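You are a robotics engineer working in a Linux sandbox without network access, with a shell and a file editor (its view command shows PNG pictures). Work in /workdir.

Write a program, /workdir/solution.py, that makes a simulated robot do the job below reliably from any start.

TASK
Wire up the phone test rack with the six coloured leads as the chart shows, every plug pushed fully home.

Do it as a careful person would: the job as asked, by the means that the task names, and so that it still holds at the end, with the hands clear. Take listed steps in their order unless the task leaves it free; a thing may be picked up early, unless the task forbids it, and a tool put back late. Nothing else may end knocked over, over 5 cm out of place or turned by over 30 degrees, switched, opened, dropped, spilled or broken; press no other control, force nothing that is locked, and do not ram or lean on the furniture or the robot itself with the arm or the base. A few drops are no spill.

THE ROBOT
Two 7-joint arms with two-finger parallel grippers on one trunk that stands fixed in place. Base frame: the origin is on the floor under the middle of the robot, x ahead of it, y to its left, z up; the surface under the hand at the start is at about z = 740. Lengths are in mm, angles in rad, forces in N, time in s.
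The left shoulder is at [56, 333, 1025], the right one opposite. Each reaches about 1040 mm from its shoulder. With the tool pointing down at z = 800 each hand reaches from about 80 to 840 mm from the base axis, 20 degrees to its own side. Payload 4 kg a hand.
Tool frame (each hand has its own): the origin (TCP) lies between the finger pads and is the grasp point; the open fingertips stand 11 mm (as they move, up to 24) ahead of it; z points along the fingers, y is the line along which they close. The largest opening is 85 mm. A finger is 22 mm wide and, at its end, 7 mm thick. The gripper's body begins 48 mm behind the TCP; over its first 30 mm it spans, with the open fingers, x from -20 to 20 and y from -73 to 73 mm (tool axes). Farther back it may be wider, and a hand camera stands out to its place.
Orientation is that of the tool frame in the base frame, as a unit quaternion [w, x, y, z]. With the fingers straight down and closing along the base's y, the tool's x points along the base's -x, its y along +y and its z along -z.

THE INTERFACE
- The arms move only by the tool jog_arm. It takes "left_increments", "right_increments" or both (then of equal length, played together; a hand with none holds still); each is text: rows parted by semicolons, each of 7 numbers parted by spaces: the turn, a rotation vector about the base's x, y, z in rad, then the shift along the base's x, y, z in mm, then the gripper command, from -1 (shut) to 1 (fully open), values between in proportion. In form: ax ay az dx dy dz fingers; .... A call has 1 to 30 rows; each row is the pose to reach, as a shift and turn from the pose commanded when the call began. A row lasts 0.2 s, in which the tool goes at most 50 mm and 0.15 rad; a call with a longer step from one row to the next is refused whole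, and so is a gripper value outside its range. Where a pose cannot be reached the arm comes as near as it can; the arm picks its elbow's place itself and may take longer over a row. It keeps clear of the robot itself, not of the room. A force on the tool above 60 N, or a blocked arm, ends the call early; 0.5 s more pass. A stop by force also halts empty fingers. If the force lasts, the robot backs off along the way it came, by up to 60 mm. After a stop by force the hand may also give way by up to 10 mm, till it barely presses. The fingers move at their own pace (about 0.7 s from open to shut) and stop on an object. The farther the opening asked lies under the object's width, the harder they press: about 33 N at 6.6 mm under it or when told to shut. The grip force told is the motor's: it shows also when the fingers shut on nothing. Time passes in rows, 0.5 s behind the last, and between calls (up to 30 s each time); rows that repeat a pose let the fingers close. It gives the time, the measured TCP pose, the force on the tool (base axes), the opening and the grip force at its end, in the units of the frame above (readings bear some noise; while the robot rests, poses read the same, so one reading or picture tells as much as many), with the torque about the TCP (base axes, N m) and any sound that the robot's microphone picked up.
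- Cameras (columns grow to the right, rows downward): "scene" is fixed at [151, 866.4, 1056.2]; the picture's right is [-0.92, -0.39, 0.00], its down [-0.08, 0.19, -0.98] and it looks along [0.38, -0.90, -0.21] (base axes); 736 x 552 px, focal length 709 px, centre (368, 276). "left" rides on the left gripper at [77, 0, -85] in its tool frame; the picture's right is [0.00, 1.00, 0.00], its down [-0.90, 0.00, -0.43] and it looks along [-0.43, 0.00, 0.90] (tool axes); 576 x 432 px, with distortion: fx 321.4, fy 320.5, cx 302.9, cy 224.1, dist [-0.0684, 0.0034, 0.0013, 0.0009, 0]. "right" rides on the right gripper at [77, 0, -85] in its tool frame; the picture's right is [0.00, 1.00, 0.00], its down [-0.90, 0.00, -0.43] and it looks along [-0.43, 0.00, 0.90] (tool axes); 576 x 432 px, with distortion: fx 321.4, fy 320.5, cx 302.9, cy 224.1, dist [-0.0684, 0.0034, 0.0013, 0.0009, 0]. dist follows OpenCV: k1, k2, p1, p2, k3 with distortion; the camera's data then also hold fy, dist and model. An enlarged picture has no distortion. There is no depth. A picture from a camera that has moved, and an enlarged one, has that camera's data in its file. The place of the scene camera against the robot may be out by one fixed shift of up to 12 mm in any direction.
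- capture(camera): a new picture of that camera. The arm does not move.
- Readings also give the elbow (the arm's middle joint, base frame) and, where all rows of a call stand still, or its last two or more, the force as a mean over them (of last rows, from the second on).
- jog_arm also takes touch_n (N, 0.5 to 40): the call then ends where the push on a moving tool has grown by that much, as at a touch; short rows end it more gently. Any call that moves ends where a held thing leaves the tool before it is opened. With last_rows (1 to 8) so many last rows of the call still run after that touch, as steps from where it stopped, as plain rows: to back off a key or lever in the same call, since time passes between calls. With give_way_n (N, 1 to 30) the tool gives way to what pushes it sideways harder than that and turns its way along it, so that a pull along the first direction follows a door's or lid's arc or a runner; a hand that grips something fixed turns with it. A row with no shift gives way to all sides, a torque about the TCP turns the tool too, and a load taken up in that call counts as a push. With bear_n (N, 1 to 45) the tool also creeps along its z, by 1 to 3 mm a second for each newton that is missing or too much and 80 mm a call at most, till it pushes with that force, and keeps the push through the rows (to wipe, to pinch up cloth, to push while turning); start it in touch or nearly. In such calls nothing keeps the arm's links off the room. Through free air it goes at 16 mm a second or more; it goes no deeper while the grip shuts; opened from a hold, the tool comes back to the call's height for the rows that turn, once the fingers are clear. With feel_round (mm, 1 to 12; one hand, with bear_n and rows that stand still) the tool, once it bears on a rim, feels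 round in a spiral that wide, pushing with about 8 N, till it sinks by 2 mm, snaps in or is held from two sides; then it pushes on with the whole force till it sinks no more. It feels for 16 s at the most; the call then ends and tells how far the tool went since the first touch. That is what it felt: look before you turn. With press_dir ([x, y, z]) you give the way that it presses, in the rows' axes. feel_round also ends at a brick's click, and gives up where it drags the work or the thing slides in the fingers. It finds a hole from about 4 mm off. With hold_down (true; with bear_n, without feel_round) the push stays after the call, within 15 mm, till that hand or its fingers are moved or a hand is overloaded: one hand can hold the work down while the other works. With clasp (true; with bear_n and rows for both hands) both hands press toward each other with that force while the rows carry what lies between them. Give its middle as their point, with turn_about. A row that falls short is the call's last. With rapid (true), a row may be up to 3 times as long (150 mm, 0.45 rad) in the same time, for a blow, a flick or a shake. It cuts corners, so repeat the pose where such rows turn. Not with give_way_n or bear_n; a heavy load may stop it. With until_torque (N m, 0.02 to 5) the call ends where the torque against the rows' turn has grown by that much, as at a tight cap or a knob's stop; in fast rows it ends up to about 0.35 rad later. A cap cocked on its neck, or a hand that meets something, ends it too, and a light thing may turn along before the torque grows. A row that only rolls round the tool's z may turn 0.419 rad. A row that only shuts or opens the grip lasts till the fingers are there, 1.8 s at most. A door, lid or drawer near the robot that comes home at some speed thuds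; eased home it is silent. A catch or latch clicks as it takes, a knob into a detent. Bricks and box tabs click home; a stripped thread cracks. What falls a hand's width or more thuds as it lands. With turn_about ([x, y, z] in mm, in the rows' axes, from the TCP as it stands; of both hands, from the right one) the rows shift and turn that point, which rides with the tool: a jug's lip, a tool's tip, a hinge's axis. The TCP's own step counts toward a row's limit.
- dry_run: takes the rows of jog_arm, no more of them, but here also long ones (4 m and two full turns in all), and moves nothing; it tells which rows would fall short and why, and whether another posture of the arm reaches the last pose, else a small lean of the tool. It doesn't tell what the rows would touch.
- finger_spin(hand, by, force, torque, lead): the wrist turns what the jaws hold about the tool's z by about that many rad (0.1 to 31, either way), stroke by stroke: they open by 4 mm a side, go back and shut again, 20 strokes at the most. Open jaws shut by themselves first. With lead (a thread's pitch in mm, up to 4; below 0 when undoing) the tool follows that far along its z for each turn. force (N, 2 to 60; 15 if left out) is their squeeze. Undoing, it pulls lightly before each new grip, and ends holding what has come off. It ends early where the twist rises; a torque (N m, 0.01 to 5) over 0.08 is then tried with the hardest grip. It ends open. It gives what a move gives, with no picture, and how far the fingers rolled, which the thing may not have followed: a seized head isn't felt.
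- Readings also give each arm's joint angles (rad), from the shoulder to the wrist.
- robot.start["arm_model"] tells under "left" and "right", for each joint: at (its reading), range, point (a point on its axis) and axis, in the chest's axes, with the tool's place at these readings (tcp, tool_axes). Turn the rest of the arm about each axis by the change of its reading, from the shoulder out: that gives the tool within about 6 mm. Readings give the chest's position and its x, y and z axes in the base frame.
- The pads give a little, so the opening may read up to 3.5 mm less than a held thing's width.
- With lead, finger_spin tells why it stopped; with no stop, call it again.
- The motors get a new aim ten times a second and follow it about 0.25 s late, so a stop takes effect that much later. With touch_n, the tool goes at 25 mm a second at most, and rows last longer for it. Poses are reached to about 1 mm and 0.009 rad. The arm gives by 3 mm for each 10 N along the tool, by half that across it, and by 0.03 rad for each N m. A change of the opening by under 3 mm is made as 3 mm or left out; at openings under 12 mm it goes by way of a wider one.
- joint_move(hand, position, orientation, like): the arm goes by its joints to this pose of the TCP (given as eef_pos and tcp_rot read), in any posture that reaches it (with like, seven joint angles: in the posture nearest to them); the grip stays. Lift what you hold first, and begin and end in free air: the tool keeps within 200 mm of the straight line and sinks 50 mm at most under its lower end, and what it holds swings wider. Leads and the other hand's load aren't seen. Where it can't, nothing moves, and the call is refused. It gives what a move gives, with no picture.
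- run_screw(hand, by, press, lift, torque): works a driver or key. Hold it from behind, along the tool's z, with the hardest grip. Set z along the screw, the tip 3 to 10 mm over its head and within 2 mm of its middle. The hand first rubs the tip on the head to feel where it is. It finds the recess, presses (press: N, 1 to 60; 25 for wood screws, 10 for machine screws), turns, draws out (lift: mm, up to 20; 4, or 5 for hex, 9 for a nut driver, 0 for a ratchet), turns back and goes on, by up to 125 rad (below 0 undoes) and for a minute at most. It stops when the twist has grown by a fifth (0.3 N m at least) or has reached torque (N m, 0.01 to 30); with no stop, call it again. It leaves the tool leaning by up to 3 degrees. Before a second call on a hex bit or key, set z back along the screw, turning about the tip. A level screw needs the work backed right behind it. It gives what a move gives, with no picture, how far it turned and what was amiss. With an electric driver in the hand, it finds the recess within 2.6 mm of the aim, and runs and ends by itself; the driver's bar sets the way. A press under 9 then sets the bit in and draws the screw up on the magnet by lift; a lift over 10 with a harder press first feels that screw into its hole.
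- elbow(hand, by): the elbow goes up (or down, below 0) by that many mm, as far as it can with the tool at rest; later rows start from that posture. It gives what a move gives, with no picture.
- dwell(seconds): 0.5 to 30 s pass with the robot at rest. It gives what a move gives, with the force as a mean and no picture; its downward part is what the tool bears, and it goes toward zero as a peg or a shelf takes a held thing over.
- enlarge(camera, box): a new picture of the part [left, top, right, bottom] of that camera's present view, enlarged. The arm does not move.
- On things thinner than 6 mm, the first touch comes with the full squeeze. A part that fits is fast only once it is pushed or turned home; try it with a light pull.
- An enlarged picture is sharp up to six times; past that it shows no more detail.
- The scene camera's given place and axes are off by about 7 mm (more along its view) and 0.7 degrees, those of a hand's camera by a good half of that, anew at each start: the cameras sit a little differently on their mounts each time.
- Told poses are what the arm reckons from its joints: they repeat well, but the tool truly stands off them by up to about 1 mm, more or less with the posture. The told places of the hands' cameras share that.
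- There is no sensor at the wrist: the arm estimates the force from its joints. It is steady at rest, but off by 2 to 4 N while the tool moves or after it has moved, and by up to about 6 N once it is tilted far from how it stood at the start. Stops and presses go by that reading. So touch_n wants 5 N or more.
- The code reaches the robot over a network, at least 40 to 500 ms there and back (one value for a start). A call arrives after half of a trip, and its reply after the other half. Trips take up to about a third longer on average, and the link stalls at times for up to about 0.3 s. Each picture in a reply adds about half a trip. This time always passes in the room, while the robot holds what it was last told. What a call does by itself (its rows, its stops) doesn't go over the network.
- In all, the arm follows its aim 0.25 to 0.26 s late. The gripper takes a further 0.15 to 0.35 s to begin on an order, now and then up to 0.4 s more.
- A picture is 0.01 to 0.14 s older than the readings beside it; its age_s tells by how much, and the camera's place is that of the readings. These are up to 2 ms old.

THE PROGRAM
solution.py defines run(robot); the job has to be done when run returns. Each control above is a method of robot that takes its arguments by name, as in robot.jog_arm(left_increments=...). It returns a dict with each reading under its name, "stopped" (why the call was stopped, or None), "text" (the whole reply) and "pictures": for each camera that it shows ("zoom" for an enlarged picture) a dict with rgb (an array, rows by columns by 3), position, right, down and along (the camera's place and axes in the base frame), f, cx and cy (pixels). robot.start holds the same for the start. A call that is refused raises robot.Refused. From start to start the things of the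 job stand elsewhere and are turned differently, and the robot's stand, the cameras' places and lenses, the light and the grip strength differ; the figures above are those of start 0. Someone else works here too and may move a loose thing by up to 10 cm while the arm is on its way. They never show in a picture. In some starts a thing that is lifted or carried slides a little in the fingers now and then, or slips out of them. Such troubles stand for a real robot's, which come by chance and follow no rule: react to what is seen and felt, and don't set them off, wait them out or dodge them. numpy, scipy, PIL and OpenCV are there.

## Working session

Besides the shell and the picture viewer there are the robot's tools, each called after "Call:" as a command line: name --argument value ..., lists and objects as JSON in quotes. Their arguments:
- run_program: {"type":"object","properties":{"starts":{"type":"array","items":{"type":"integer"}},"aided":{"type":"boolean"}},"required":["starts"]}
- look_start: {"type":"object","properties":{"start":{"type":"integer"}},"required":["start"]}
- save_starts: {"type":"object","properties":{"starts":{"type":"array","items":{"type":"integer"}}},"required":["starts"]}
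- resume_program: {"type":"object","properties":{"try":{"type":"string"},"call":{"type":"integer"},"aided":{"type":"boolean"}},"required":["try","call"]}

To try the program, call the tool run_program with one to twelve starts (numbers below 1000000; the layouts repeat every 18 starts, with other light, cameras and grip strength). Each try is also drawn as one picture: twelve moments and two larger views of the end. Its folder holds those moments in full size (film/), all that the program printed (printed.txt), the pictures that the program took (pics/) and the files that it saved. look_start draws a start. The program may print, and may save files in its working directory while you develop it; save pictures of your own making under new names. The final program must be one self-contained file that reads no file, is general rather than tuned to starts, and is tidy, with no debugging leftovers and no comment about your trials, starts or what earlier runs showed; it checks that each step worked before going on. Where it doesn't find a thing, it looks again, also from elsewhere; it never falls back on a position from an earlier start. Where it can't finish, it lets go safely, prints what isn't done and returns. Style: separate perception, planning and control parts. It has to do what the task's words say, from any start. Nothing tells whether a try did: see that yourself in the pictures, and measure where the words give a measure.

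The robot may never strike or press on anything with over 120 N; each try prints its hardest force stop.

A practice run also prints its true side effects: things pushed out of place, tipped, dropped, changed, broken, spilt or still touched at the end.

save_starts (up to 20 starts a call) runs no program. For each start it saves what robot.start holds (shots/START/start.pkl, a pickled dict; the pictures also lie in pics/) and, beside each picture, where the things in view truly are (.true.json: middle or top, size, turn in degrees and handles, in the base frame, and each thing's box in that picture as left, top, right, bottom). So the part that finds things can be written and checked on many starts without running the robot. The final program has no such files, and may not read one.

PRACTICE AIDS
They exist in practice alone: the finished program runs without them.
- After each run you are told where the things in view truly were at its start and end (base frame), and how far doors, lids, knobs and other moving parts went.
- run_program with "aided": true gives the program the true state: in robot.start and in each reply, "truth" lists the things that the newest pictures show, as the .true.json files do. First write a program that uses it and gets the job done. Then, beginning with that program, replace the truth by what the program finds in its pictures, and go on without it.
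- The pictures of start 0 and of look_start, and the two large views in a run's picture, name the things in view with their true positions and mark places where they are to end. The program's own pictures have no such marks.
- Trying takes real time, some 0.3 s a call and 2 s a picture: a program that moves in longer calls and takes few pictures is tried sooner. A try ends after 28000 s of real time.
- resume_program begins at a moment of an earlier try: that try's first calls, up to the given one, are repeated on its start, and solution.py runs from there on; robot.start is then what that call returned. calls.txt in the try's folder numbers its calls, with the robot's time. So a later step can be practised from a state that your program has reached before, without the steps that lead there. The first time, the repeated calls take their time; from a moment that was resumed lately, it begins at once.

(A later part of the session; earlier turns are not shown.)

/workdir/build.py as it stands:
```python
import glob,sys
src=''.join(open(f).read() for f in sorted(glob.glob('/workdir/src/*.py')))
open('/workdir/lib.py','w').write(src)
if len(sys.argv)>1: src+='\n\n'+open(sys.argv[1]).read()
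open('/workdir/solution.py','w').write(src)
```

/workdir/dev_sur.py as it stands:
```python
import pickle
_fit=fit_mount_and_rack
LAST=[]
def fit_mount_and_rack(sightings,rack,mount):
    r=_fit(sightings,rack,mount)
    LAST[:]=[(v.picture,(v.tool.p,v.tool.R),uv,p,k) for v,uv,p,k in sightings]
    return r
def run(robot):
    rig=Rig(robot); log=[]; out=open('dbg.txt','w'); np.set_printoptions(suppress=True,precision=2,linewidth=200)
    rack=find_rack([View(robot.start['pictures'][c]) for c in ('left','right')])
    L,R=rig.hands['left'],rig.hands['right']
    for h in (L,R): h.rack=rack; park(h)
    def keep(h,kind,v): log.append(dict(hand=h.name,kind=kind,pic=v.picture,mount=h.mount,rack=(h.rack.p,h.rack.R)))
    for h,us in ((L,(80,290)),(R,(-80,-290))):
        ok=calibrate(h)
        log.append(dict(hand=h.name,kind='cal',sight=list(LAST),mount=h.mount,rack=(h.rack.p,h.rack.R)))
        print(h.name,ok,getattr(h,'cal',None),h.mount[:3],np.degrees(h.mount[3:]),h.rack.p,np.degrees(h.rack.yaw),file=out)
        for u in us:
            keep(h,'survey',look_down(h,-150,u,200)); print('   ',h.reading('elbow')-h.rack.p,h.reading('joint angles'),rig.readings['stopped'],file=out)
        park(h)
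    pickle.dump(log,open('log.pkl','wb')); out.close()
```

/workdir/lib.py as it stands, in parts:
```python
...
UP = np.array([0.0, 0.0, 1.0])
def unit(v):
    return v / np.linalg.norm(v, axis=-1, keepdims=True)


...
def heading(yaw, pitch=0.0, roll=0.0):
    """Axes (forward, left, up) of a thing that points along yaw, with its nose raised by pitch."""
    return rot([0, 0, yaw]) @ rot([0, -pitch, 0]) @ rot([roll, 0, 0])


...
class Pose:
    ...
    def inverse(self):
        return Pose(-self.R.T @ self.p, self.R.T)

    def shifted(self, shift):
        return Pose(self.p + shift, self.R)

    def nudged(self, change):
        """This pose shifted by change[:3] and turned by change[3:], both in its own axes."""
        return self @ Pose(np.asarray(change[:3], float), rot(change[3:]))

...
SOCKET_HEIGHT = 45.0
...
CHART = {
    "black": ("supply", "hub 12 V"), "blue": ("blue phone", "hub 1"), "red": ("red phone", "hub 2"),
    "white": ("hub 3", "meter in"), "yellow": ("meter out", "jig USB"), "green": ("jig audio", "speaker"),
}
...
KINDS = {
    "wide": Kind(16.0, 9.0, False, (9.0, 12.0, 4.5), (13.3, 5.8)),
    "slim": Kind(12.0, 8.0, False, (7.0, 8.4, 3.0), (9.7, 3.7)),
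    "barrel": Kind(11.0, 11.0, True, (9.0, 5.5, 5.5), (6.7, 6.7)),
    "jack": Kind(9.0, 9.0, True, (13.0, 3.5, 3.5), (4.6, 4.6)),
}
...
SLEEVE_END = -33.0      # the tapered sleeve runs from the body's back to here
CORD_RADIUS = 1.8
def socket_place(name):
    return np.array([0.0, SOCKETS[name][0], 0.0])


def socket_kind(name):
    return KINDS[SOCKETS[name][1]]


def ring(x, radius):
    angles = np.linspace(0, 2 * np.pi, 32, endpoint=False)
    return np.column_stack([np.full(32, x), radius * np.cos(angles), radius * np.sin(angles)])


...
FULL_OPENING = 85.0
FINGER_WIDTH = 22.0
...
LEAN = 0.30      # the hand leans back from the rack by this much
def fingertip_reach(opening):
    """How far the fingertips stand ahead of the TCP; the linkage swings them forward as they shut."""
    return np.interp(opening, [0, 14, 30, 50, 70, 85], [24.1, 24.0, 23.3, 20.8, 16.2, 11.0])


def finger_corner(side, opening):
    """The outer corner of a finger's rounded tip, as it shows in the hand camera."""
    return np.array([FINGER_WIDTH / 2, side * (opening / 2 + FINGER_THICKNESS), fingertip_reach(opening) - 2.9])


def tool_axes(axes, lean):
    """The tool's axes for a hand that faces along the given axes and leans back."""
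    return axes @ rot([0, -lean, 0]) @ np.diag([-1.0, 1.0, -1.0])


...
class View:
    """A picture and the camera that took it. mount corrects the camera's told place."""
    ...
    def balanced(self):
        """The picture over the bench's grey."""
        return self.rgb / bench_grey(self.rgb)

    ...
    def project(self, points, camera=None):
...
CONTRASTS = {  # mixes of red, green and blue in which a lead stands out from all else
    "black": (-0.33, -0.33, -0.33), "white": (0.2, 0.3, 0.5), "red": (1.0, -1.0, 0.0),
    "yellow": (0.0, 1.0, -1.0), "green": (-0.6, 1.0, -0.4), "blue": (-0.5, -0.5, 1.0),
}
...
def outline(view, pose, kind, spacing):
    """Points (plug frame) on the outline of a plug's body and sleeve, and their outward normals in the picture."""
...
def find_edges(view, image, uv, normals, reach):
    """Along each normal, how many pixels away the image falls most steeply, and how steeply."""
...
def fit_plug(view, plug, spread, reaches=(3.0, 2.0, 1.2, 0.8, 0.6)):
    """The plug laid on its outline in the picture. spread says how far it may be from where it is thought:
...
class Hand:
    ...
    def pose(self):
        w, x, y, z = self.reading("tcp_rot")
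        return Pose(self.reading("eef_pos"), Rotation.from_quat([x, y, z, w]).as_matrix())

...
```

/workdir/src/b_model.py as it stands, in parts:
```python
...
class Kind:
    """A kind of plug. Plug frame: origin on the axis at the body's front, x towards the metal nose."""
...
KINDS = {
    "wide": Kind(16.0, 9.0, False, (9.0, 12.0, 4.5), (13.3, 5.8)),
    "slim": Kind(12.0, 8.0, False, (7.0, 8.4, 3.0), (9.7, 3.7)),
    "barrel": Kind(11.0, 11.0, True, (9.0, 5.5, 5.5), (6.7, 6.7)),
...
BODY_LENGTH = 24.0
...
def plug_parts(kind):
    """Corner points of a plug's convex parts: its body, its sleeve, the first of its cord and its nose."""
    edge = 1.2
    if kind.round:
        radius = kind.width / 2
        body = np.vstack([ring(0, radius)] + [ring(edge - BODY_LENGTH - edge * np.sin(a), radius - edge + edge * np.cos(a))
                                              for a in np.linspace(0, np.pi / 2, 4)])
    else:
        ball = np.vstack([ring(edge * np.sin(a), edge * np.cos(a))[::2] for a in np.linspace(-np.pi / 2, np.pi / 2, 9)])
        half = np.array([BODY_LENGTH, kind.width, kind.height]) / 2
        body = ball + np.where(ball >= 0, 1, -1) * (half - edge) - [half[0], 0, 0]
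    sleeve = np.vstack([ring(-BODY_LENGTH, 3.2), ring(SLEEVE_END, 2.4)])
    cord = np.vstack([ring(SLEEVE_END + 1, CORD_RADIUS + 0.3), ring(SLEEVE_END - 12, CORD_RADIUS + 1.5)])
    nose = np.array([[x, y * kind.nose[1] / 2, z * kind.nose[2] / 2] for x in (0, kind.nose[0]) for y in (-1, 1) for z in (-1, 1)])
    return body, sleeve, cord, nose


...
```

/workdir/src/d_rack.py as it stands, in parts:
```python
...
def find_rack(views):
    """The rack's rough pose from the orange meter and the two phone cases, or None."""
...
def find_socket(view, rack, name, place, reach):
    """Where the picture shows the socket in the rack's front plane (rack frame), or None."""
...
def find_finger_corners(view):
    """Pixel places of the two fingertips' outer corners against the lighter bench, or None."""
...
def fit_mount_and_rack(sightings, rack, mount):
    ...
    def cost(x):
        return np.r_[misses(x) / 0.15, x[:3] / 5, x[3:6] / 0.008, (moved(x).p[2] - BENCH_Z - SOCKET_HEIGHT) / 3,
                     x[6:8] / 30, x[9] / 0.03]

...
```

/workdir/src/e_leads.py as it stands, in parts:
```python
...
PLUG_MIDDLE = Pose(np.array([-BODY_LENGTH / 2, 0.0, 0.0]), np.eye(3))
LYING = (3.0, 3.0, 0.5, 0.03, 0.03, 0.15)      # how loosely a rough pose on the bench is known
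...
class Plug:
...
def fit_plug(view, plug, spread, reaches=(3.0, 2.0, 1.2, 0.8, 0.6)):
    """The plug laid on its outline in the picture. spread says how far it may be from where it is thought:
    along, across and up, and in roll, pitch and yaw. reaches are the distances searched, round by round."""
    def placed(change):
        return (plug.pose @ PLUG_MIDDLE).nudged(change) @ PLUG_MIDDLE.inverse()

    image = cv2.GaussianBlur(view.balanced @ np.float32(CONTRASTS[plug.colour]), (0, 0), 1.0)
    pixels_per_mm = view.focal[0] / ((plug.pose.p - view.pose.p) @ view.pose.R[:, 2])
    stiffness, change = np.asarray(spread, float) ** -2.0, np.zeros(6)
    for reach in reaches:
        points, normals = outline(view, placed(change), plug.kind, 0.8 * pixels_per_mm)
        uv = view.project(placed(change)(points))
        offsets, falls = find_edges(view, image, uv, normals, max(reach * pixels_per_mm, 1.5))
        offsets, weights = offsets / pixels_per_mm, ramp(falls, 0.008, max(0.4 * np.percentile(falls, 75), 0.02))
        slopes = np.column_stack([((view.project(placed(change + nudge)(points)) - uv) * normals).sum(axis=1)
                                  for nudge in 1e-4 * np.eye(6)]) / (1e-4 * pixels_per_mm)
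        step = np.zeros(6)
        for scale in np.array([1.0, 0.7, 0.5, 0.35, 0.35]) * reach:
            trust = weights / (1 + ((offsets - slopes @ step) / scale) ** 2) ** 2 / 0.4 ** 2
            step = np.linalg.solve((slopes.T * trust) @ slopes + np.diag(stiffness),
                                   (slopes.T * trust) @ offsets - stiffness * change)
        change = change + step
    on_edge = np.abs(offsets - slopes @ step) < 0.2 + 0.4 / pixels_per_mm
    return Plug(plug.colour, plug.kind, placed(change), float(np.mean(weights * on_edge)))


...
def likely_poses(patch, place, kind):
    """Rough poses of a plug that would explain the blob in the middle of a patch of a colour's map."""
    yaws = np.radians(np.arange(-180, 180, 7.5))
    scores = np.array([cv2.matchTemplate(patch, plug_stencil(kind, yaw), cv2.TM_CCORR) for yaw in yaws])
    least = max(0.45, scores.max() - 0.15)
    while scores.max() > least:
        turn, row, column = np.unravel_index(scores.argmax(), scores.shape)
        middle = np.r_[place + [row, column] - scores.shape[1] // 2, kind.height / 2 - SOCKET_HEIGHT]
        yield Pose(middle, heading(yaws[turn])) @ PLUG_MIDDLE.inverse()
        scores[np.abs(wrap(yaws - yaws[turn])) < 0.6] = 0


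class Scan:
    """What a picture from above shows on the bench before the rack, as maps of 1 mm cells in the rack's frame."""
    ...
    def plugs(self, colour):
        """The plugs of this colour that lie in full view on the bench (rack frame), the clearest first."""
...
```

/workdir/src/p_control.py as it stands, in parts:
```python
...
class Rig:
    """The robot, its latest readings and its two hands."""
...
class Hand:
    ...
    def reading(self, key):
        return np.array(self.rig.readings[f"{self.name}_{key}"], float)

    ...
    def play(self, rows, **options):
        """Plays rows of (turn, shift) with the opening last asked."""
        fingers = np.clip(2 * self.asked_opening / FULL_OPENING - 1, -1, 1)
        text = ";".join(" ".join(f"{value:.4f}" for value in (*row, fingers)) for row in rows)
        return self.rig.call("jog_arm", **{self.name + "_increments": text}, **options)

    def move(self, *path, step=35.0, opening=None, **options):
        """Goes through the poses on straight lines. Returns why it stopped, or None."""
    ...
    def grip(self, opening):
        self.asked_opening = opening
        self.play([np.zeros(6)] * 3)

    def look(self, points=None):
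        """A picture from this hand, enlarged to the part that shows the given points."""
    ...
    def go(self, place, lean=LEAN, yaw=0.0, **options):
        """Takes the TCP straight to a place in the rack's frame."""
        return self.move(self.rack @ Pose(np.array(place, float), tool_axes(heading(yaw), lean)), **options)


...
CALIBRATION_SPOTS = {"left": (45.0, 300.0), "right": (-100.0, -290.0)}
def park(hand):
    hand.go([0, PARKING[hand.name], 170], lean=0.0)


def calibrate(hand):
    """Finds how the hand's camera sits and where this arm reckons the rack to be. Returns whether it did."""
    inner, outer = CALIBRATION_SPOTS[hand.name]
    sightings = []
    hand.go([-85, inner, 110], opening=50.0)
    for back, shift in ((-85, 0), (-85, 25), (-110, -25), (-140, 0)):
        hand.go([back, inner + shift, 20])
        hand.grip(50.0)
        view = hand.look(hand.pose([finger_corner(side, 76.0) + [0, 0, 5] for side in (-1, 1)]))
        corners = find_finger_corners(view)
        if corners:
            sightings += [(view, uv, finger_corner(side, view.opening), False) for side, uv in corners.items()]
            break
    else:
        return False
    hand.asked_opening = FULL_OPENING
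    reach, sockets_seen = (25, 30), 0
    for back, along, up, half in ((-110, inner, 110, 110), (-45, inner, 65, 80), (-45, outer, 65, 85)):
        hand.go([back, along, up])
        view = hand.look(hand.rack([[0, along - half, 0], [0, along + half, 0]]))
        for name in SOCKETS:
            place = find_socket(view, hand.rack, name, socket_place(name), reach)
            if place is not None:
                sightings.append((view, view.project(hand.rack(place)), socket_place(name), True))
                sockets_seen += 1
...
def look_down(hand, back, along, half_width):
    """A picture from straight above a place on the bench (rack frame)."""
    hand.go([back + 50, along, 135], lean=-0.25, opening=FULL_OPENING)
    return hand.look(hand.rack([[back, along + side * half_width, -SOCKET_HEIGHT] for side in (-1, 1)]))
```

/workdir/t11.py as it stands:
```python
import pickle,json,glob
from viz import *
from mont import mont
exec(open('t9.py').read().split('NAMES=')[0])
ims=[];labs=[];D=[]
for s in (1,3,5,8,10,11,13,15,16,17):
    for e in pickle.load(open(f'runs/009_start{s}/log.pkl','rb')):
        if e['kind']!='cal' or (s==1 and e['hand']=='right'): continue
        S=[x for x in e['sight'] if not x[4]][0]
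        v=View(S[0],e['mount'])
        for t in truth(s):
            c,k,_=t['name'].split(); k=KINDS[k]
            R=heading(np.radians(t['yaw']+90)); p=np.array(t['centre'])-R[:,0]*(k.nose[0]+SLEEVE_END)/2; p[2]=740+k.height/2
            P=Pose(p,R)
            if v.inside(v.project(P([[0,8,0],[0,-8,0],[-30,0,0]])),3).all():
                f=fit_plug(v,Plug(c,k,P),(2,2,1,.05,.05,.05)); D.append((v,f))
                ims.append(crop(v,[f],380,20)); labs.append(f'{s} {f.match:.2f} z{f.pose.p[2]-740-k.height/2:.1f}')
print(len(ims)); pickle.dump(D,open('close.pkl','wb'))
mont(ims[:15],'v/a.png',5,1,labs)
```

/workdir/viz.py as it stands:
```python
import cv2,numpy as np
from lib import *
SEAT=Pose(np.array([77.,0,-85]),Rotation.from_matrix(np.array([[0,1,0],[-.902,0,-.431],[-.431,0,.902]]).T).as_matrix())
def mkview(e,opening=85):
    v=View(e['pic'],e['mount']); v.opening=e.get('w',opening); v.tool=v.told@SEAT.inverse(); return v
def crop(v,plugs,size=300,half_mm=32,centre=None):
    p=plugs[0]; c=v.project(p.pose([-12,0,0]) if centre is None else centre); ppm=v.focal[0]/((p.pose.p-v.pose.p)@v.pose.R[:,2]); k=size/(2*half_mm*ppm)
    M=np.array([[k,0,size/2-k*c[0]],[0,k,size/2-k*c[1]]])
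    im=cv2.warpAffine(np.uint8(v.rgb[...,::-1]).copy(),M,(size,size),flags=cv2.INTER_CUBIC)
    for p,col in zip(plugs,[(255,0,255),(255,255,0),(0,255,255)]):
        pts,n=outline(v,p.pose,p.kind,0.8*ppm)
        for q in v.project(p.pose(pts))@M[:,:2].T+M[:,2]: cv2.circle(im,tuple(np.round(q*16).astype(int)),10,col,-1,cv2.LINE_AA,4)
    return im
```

View /workdir/v/a.png

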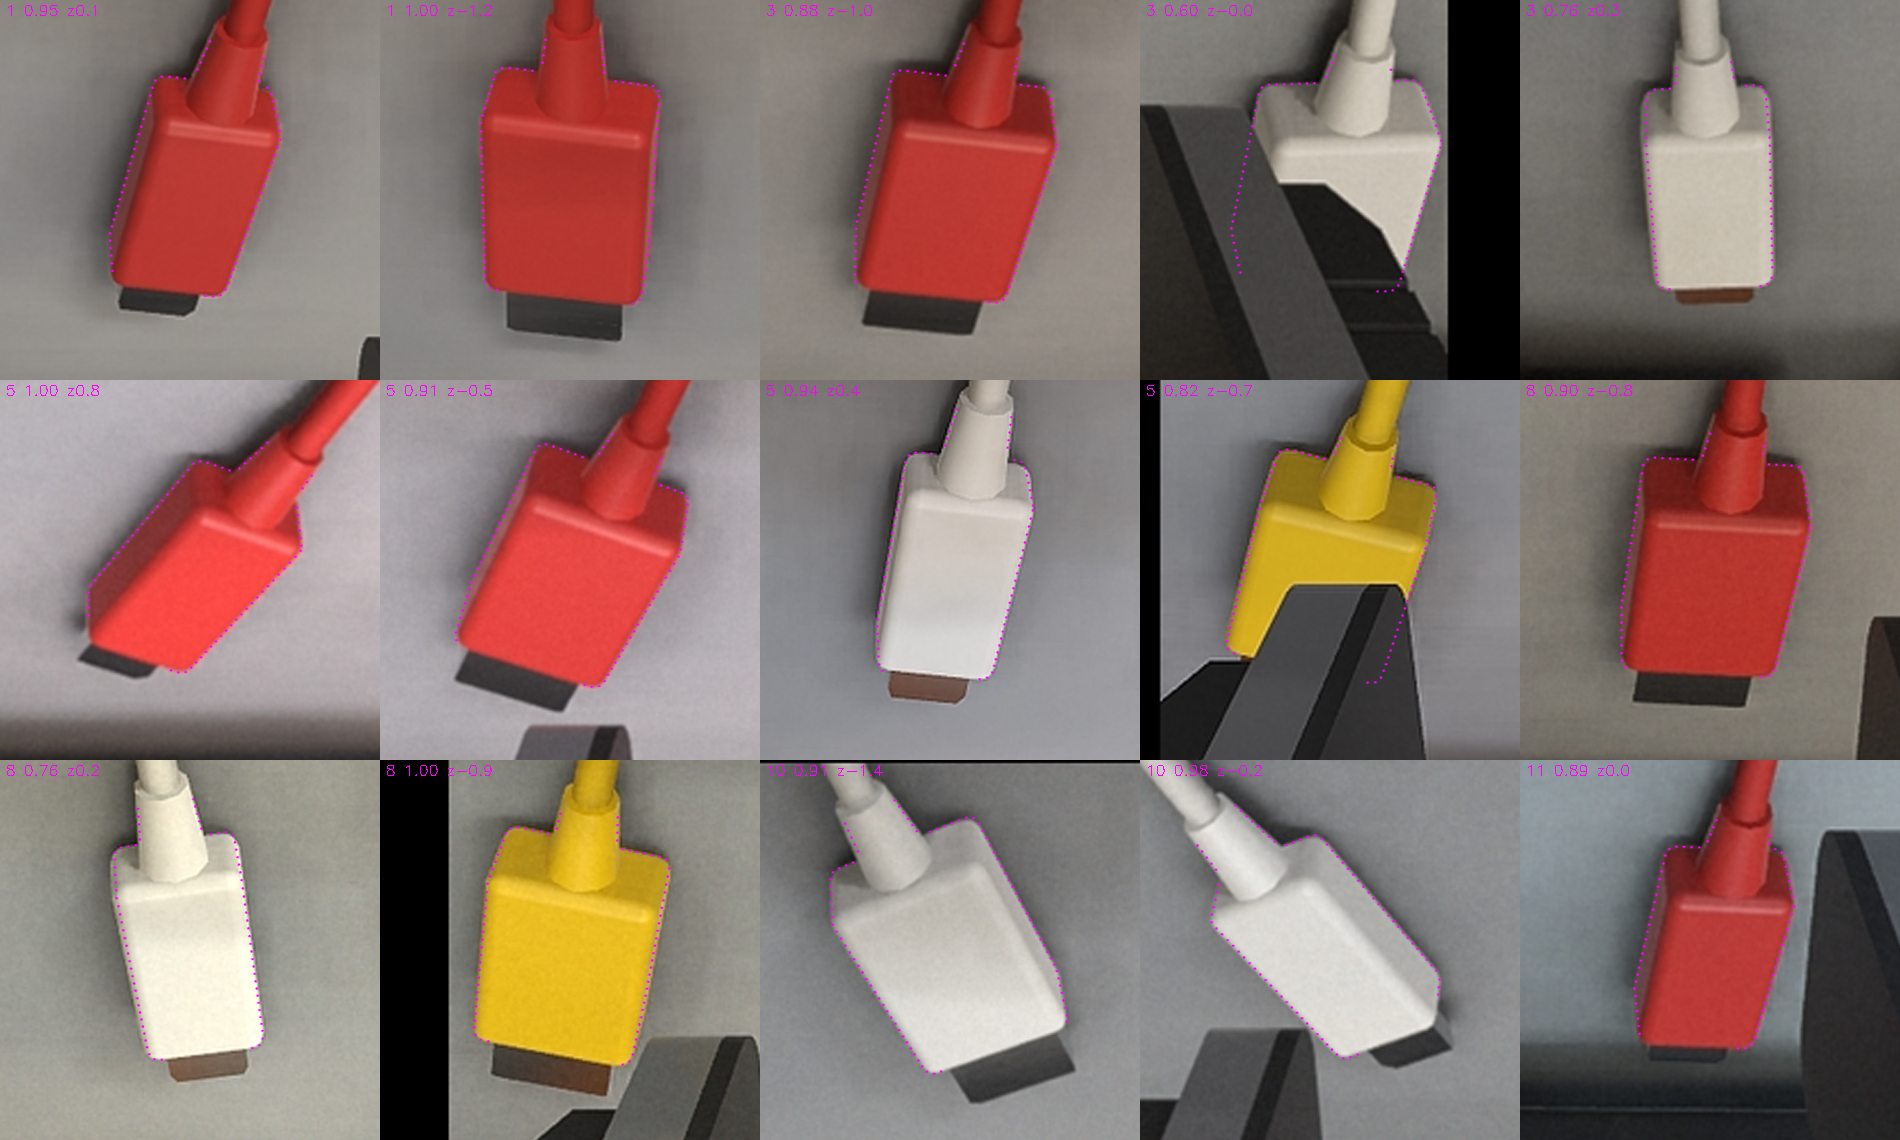

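```bash
cd /workdir && cat > t12.py <<'E'
import pickle,lib
from viz import *
np.set_printoptions(suppress=True,precision=2,linewidth=200)
D=pickle.load(open('close.pkl','rb'))
def parts(kind,w,h,L,edge,r0,r1):
    ball = np.vstack([ring(edge * np.sin(a), edge * np.cos(a))[::2] for a in np.linspace(-np.pi / 2, np.pi / 2, 9)])
    half = np.array([L,w,h]) / 2
    body = ball + np.where(ball >= 0, 1, -1) * (half - edge) - [half[0], 0, 0]
    return body,np.vstack([ring(-L, r0), ring(SLEEVE_END, r1)]),np.vstack([ring(SLEEVE_END + 1, CORD_RADIUS + 0.3), ring(SLEEVE_END - 12, CORD_RADIUS + 1.5)])
for name in ('wide','slim'):
    k=KINDS[name]; S=[(v,f) for v,f in D if f.kind==k and f.match>0.85 and f.colour!='white']
    x0=np.array([k.width,k.height,24,1.2,3.2,2.4])
    lib.plug_parts=lambda kind: parts(kind,*x0)
    E=[]
    for v,f in S:
        f=lib.fit_plug(v,f,(2,2,1,.05,.05,.05))
        ppm=v.focal[0]/((f.pose.p-v.pose.p)@v.pose.R[:,2]); pts,n=lib.outline(v,f.pose,k,0.6*ppm); uv=v.project(f.pose(pts))
        im=cv2.GaussianBlur(v.balanced@np.float32(CONTRASTS[f.colour]),(0,0),1.0)
        o,fall=find_edges(v,im,uv,n,1.0*ppm); g=fall>0.3*np.percentile(fall,75)
        E.append((v,f,(uv+o[:,None]*n)[g],ppm))
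    def res(x):
        P=parts(k,*x[:6]); out=[]
        for i,(v,f,e,ppm) in enumerate(E):
            d=x[6+4*i:10+4*i]; pose=Pose(np.r_[f.pose.p[:2]+d[:2],740+x[1]/2+d[2]],heading(f.pose.yaw+d[3])); ds=[]
            for part in P[:2]:
                uv=v.project(pose(part)); o=cv2.convexHull(uv.astype(np.float32),returnPoints=False).ravel(); a=uv[o]; s=np.roll(a,-1,0)-a; nn=unit(s[:,::-1]*[1,-1]+1e-9)
                ds.append(np.einsum('pci,ci->pc',e[:,None]-a,nn).max(1))
            out+= [np.min(ds,0)/ppm/0.15,[d[2]/0.1]]
        return np.concatenate(out)
    r=least_squares(res,np.r_[x0,np.zeros(4*len(E))],loss='soft_l1',diff_step=None,x_scale='jac')
    print(name,len(E),r.x[:6],np.median(np.abs(r.fun))*0.15, r.x[8::4])
E
python t12.py
```

```text
wide 9 [15.96  9.28 23.83  1.71  3.34  2.37] 0.04712421404147827 [-0.3  -0.01  0.39 -0.03 -0.13 -0.3   0.32  0.45  0.02]
slim 3 [12.55  8.41 23.81  1.86  3.27  2.4 ] 0.04426457650439807 [-0.07  0.48 -0.04]
```

```bash
cd /workdir && python - <<'E'
s=open('src/b_model.py').read()
s=s.replace('''its body, its sleeve, the first of its cord and its nose."""''','''its body, its sleeve and the first of its cord."""''')
s=s.replace('''    nose = np.array([[x, y * kind.nose[1] / 2, z * kind.nose[2] / 2] for x in (0, kind.nose[0]) for y in (-1, 1) for z in (-1, 1)])
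    return body, sleeve, cord, nose
''','''    return body, sleeve, cord
''')
s=s.replace("edge = 1.2","edge = 1.2 if kind.round else 1.7").replace("Kind(16.0, 9.0,","Kind(16.0, 9.2,").replace("Kind(12.0, 8.0,","Kind(12.5, 8.3,").replace("ring(-BODY_LENGTH, 3.2)","ring(-BODY_LENGTH, 3.3)")
open('src/b_model.py','w').write(s)
s=open('src/e_leads.py').read()
s=s.replace("< 0.2 + 0.4 / pixels_per_mm","< 0.2 + 0.7 / pixels_per_mm")
open('src/e_leads.py','w').write(s)
E
python build.py dev_sur.py; python t9.py; python t11.py
```

```text
runs/009_start1 missed ['blue slim plug', 'white wide plug', 'yellow wide plug', 'yellow slim plug'] greens 0 0.6s
BAD runs/009_start10 right white slim 0.6 white wide plug [ 0.  -0.5 -0.2] 1 [-71.5  61.4 -41. ] [469.2 307.5]
runs/009_start10 missed ['red slim plug'] greens 3 0.9s
BAD runs/009_start11 right white slim 0.61 white wide plug [ 1.5 -0.7 -0.6] -1 [-94.3 -44.  -40.9] [346.1 275.6]
runs/009_start11 missed [] greens 2 1.1s
runs/009_start13 missed ['blue slim plug'] greens 2 0.7s
BAD runs/009_start15 right white wide 0.53 white slim plug [0.2 2.1 0.5] 5 [-72.  -92.2 -40.4] [553.7 311.8]
runs/009_start15 missed [] greens 4 1.4s
BAD runs/009_start16 right white slim 0.63 white wide plug [ 2.1 -0.9 -0. ] -1 [-83.8 -23.  -40.9] [372.5 299. ]
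runs/009_start16 missed [] greens 2 1.0s
runs/009_start17 missed [] greens 2 1.4s
BAD runs/009_start3 left black barrel 0.52 black barrel plug [-7.  -2.1 -0.3] 180 [-67.  283.5 -39.5] [557.1 345.2]
runs/009_start3 missed [] greens 3 1.9s
BAD runs/009_start5 right white slim 0.69 white wide plug [ 1.5 -0.4 -0.2] -2 [-55.8 -39.6 -40.9] [345.9 325.6]
runs/009_start5 missed [] greens 2 1.0s
BAD runs/009_start8 right blue slim 0.8 blue wide plug [-1.2  1.  -0.1] 2 [-143.7   66.5  -40.7] [491.8 206.8]
runs/009_start8 missed [] greens 2 1.1s
BAD runs/008_start0 right white wide 0.61 white wide plug [3.4 2.3 1.2] 2 [-87.1 -20.7 -40.4] [368.4 262.9]
runs/008_start0 missed [] greens 3 1.8s
runs/008_start1 missed [] greens 3 1.8s
[ 0.2 -0.1 -0.1 -0.1] [0.9 0.6 0.7 0.7] [2.7 3.  1.6 3.2]
black [ 55.  78. 100. 100.]
blue [ 66.  73.  98. 100.]
red [ 72.  80.  96. 100.]
white [ 68.  75.  95. 100.]
yellow [ 62.  72.  95. 100.]
green [ 86.  90.  97. 100.]
23
```

```bash
cd /workdir && python - <<'E'
s=open('src/e_leads.py').read()
s=s.replace('''        middle = np.r_[place + [row, column] - scores.shape[1] // 2, kind.height / 2 - SOCKET_HEIGHT]
        yield Pose(middle, heading(yaws[turn])) @ PLUG_MIDDLE.inverse()
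''','''        middle = np.r_[place + [row, column] - scores.shape[1] // 2, kind.height / 2 - SOCKET_HEIGHT]
        for glare in (0.0, 4.0):      # a shining nose can pass for part of the body
            yield Pose(middle, heading(yaws[turn])).nudged([BODY_LENGTH / 2 - glare, 0, 0, 0, 0, 0])
''')
open('src/e_leads.py','w').write(s)
s=open('src/p_control.py').read()
a=s.index("def calibrate(hand)"); b=s.index("    hand.asked_opening = FULL_OPENING\n    reach")
s=s[:a]+'''def sight_fingertips(hand):
    """Sightings of the fingertips that held against two different backgrounds, or none."""
    along, earlier = CALIBRATION_SPOTS[hand.name][0], []
    hand.go([-85, along, 110], opening=50.0)
    for back, shift in ((-85, 0), (-85, 17), (-110, -25), (-140, 0), (-85, -40), (-170, 30), (-200, 0)):
        hand.go([back, along + shift, 20])
        view = hand.look(hand.pose([finger_corner(side, 76.0) + [0, 0, 5] for side in (-1, 1)]))
        corners = find_finger_corners(view)
        if corners is None:
            continue
        if any(all(np.linalg.norm(corners[side] - other[side]) < 2 for side in corners) for other in earlier):
            return [(view, uv, finger_corner(side, view.opening), False) for side, uv in corners.items()]
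        earlier.append(corners)
    return []


def calibrate(hand):
    """Finds how the hand's camera sits and where this arm reckons the rack to be. Returns whether it did."""
    inner, outer = CALIBRATION_SPOTS[hand.name]
    sightings = sight_fingertips(hand)
'''+s[b:]
open('src/p_control.py','w').write(s)
s=open('src/d_rack.py').read()
s=s.replace("BENCH_Z - SOCKET_HEIGHT) / 3,","BENCH_Z - SOCKET_HEIGHT) / 1.0,")
open('src/d_rack.py','w').write(s)
E
cat > dev_a.py <<'E'
import pickle
np.set_printoptions(suppress=True,precision=2,linewidth=200)
OUT=open('dbg.txt','w'); LOG=[]
def say(*a): print(*a,file=OUT,flush=True)
def keep(h,kind,v,**k): LOG.append(dict(hand=h.name,kind=kind,pic=v.picture,mount=h.mount,w=v.opening,rack=(h.rack.p,h.rack.R),**k))
def pl(p): return (p.colour,[k for k in KINDS if KINDS[k]==p.kind][0],p.pose.p,p.pose.R,p.match)
def desc(P): return f"{P.p} rpy {np.degrees(Rotation.from_matrix(P.R).as_euler('xyz'))}"
def grasp_for(plug,lean):
    axes=tool_axes(heading(plug.pose.yaw),lean)
    tip=plug.pose([-13.5,0,0]); tip[2]=-SOCKET_HEIGHT+0.8+FINGER_WIDTH/2*abs(np.sin(lean))
    return Pose(tip-fingertip_reach(plug.kind.width)*axes[:,2],axes)
def frame(pose,half=24): return pose([[x,y,0] for x in (-40,14) for y in (-half,half)])
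def do(h,plug,name):
    k=plug.kind; inv=h.rack.inverse()
    g=h.rack@grasp_for(plug,LEAN); w=k.width+8
    h.move(Pose(np.r_[g.p[:2],h.rack.p[2]+70],g.R),g.shifted(UP*30),opening=w+10)
    P=h.rack@plug.pose; v=h.look(frame(P))
    f=fit_plug(v,Plug(plug.colour,k,P),LYING); keep(h,'near',v,plug=pl(f))
    say(' near',round(f.match,2),desc(P.inverse()@f.pose))
    f.pose=inv@f.pose
    g=h.rack@grasp_for(f,LEAN)
    h.move(g.shifted(UP*12),opening=w); h.move(g.shifted(UP*12)); s=h.move(g,step=5,touch_n=7)
    say(' down',s,h.pose.p-g.p,h.reading('ft_force'))
    h.grip(0); say(' grip',h.opening,h.reading('finger_force'),h.pose.p-g.p)
    rel=g.inverse()@h.rack@Pose(f.pose.p*[1,1,0]+UP*(k.height/2-SOCKET_HEIGHT),heading(f.pose.yaw))
    rel=rel.shifted(g.R.T@(g.p-h.pose.p)); rel.p[1]=0
    goal=lambda x,z=0,place=socket_place(name): h.rack@Pose(place+[x,0,z],np.eye(3))@rel.inverse()
    h.move(g.shifted(UP*75),goal(-60,35),goal(-60),step=20)
    P=h.pose@rel; v=h.look(np.vstack([frame(P),h.rack(socket_place(name)+[[0,0,10],[0,0,-10]])]))
    f=fit_plug(v,Plug(plug.colour,k,P),(2,.4,1.5,.03,.08,.02)); keep(h,'held',v,plug=pl(f))
    say(' held',round(f.match,2),desc(P.inverse()@f.pose),h.opening)
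    so=find_socket(v,h.rack,name,socket_place(name),(4,4)); say(' socket',None if so is None else so-socket_place(name))
    rel=v.tool.inverse()@f.pose
    place=socket_place(name) if so is None else so
    x0=-k.nose[0]-4
    h.move(goal(x0,0,place),step=12); h.move(goal(x0,0,place))
    at=lambda: desc(Pose(-place,np.eye(3))@inv@h.pose@rel)
    say(' before',at(),h.reading('ft_force'))
    s=h.move(goal(1,0,place),step=2,touch_n=8); say(' touch',s,at(),h.reading('ft_force'),h.rig.readings.get('heard'))
    for n,feel in ((30,3),(45,0)):
        r=h.play([np.zeros(6)]*5,bear_n=n,press_dir=[float(c) for c in h.rack.R[:,0]],**({'feel_round':feel} if feel else {}))
        say(' push',n,r['stopped'],at(),h.reading('ft_force'),r.get('heard'),r['time_s'],[ (a,b) for a,b in r.items() if 'went' in a])
        if r.get('heard'): break
    h.grip(k.width+12); say(' open',at(),h.reading('ft_force'))
    P=h.rack@Pose(place,np.eye(3)); v=h.look(frame(P)); f=fit_plug(v,Plug(plug.colour,k,P),(3,.4,.4,.03,.03,.03)); keep(h,'home',v,plug=pl(f))
    say(' home',round(f.match,2),desc(P.inverse()@f.pose))
    h.move(h.pose.shifted(UP*70+[-10,0,0]))
def run(robot):
    rig=Rig(robot)
    rack=find_rack([View(robot.start['pictures'][c]) for c in ('left','right')])
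    L,R=rig.hands['left'],rig.hands['right']
    for h in (L,R): h.rack=rack; park(h)
    try:
      for h,cs in ((R,(('green',-290),('yellow',-170),('white',-60))),(L,(('red',40),('blue',150),('black',270)))):
        ok=calibrate(h); say(h.name,ok,h.cal,h.rack.p)
        for c,u in cs:
            for name in CHART[c][::-1]:
                for du in (0,-80,80):
                    v=look_down(h,-130,u+du,170); keep(h,'survey',v); ps=[p for p in Scan(v,h.rack).plugs(c) if p.kind==socket_kind(name)]
                    if ps: break
                if not ps: say('NOT FOUND',c,name); continue
                p=min(ps,key=lambda p:p.pose.p[1]); u=p.pose.p[1]
                say(c,name,round(p.match,2),desc(p.pose),h.reading('joint angles'),h.reading('elbow')-h.rack.p)
                do(h,p,name)
        keep(h,'survey',look_down(h,-130,u,230))
        park(h)
    finally: pickle.dump(LOG,open('log.pkl','wb'))
E
python build.py dev_a.py
```

```text
(no output)
```

Call:
run_program --starts '[0]'

```text
start 0: the program ran to its end; ended at 436 s after 237 calls; force stops 0; side effects: none; picture: runs/010_start0/film.png
truly, at the start (base frame, mm): black lead middle [426.0, 354.0, 742.0]; black barrel plug middle [527.0, 396.0, 745.0], turned -81.0 degrees; black barrel plug middle [535.0, 345.0, 745.0], turned -81.0 degrees; blue lead middle [410.0, 207.0, 742.0]; blue slim plug middle [504.0, 259.0, 744.0], turned -75.0 degrees; blue wide plug middle [519.0, 209.0, 744.0], turned -75.0 degrees; red lead middle [368.0, 120.0, 742.0]; red slim plug middle [470.0, 154.0, 744.0], turned -86.0 degrees; red wide plug middle [475.0, 102.0, 744.0], turned -86.0 degrees; white lead middle [379.0, 4.0, 742.0]; white wide plug middle [472.0, 60.0, 744.0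], turned -71.0 degrees; white slim plug middle [487.0, 11.0, 744.0], turned -75.0 degrees; yellow lead middle [388.0, -67.0, 742.0]; yellow wide plug middle [493.0, -38.0, 744.0], turned -87.0 degrees; yellow slim plug middle [493.0, -89.0, 744.0], turned -89.0 degrees; green lead middle [362.0, -200.0, 742.0]
truly, at the end (base frame, mm): black lead middle [481.0, 304.0, 767.0]; black barrel plug middle [561.0, 432.0, 786.0], turned -88.0 degrees; black barrel plug middle [561.0, 177.0, 785.0], turned -91.0 degrees; blue lead middle [455.0, 160.0, 761.0]; blue slim plug middle [538.0, 162.0, 755.0], turned -128.0 degrees; blue wide plug middle [561.0, 131.0, 785.0], turned -92.0 degrees; red lead middle [471.0, 213.0, 758.0]; red slim plug middle [549.0, 300.0, 744.0], turned -93.0 degrees; red wide plug middle [561.0, 86.0, 785.0], turned -94.0 degrees; white lead middle [459.0, 8.0, 766.0]; white wide plug middle [562.0, 40.0, 786.0], turned -90.0 degrees; white slim plug middle [560.0, -21.0, 785.0], turned -89.0 degrees; yellow lead middle [459.0, -99.0, 765.0]; yellow wide plug middle [562.0, -67.0, 786.0], turned -90.0 degrees; yellow slim plug middle [560.0, -130.0, 785.0], turned -89.0 degrees; green lead middle [459.0, -219.0, 765.0]
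```

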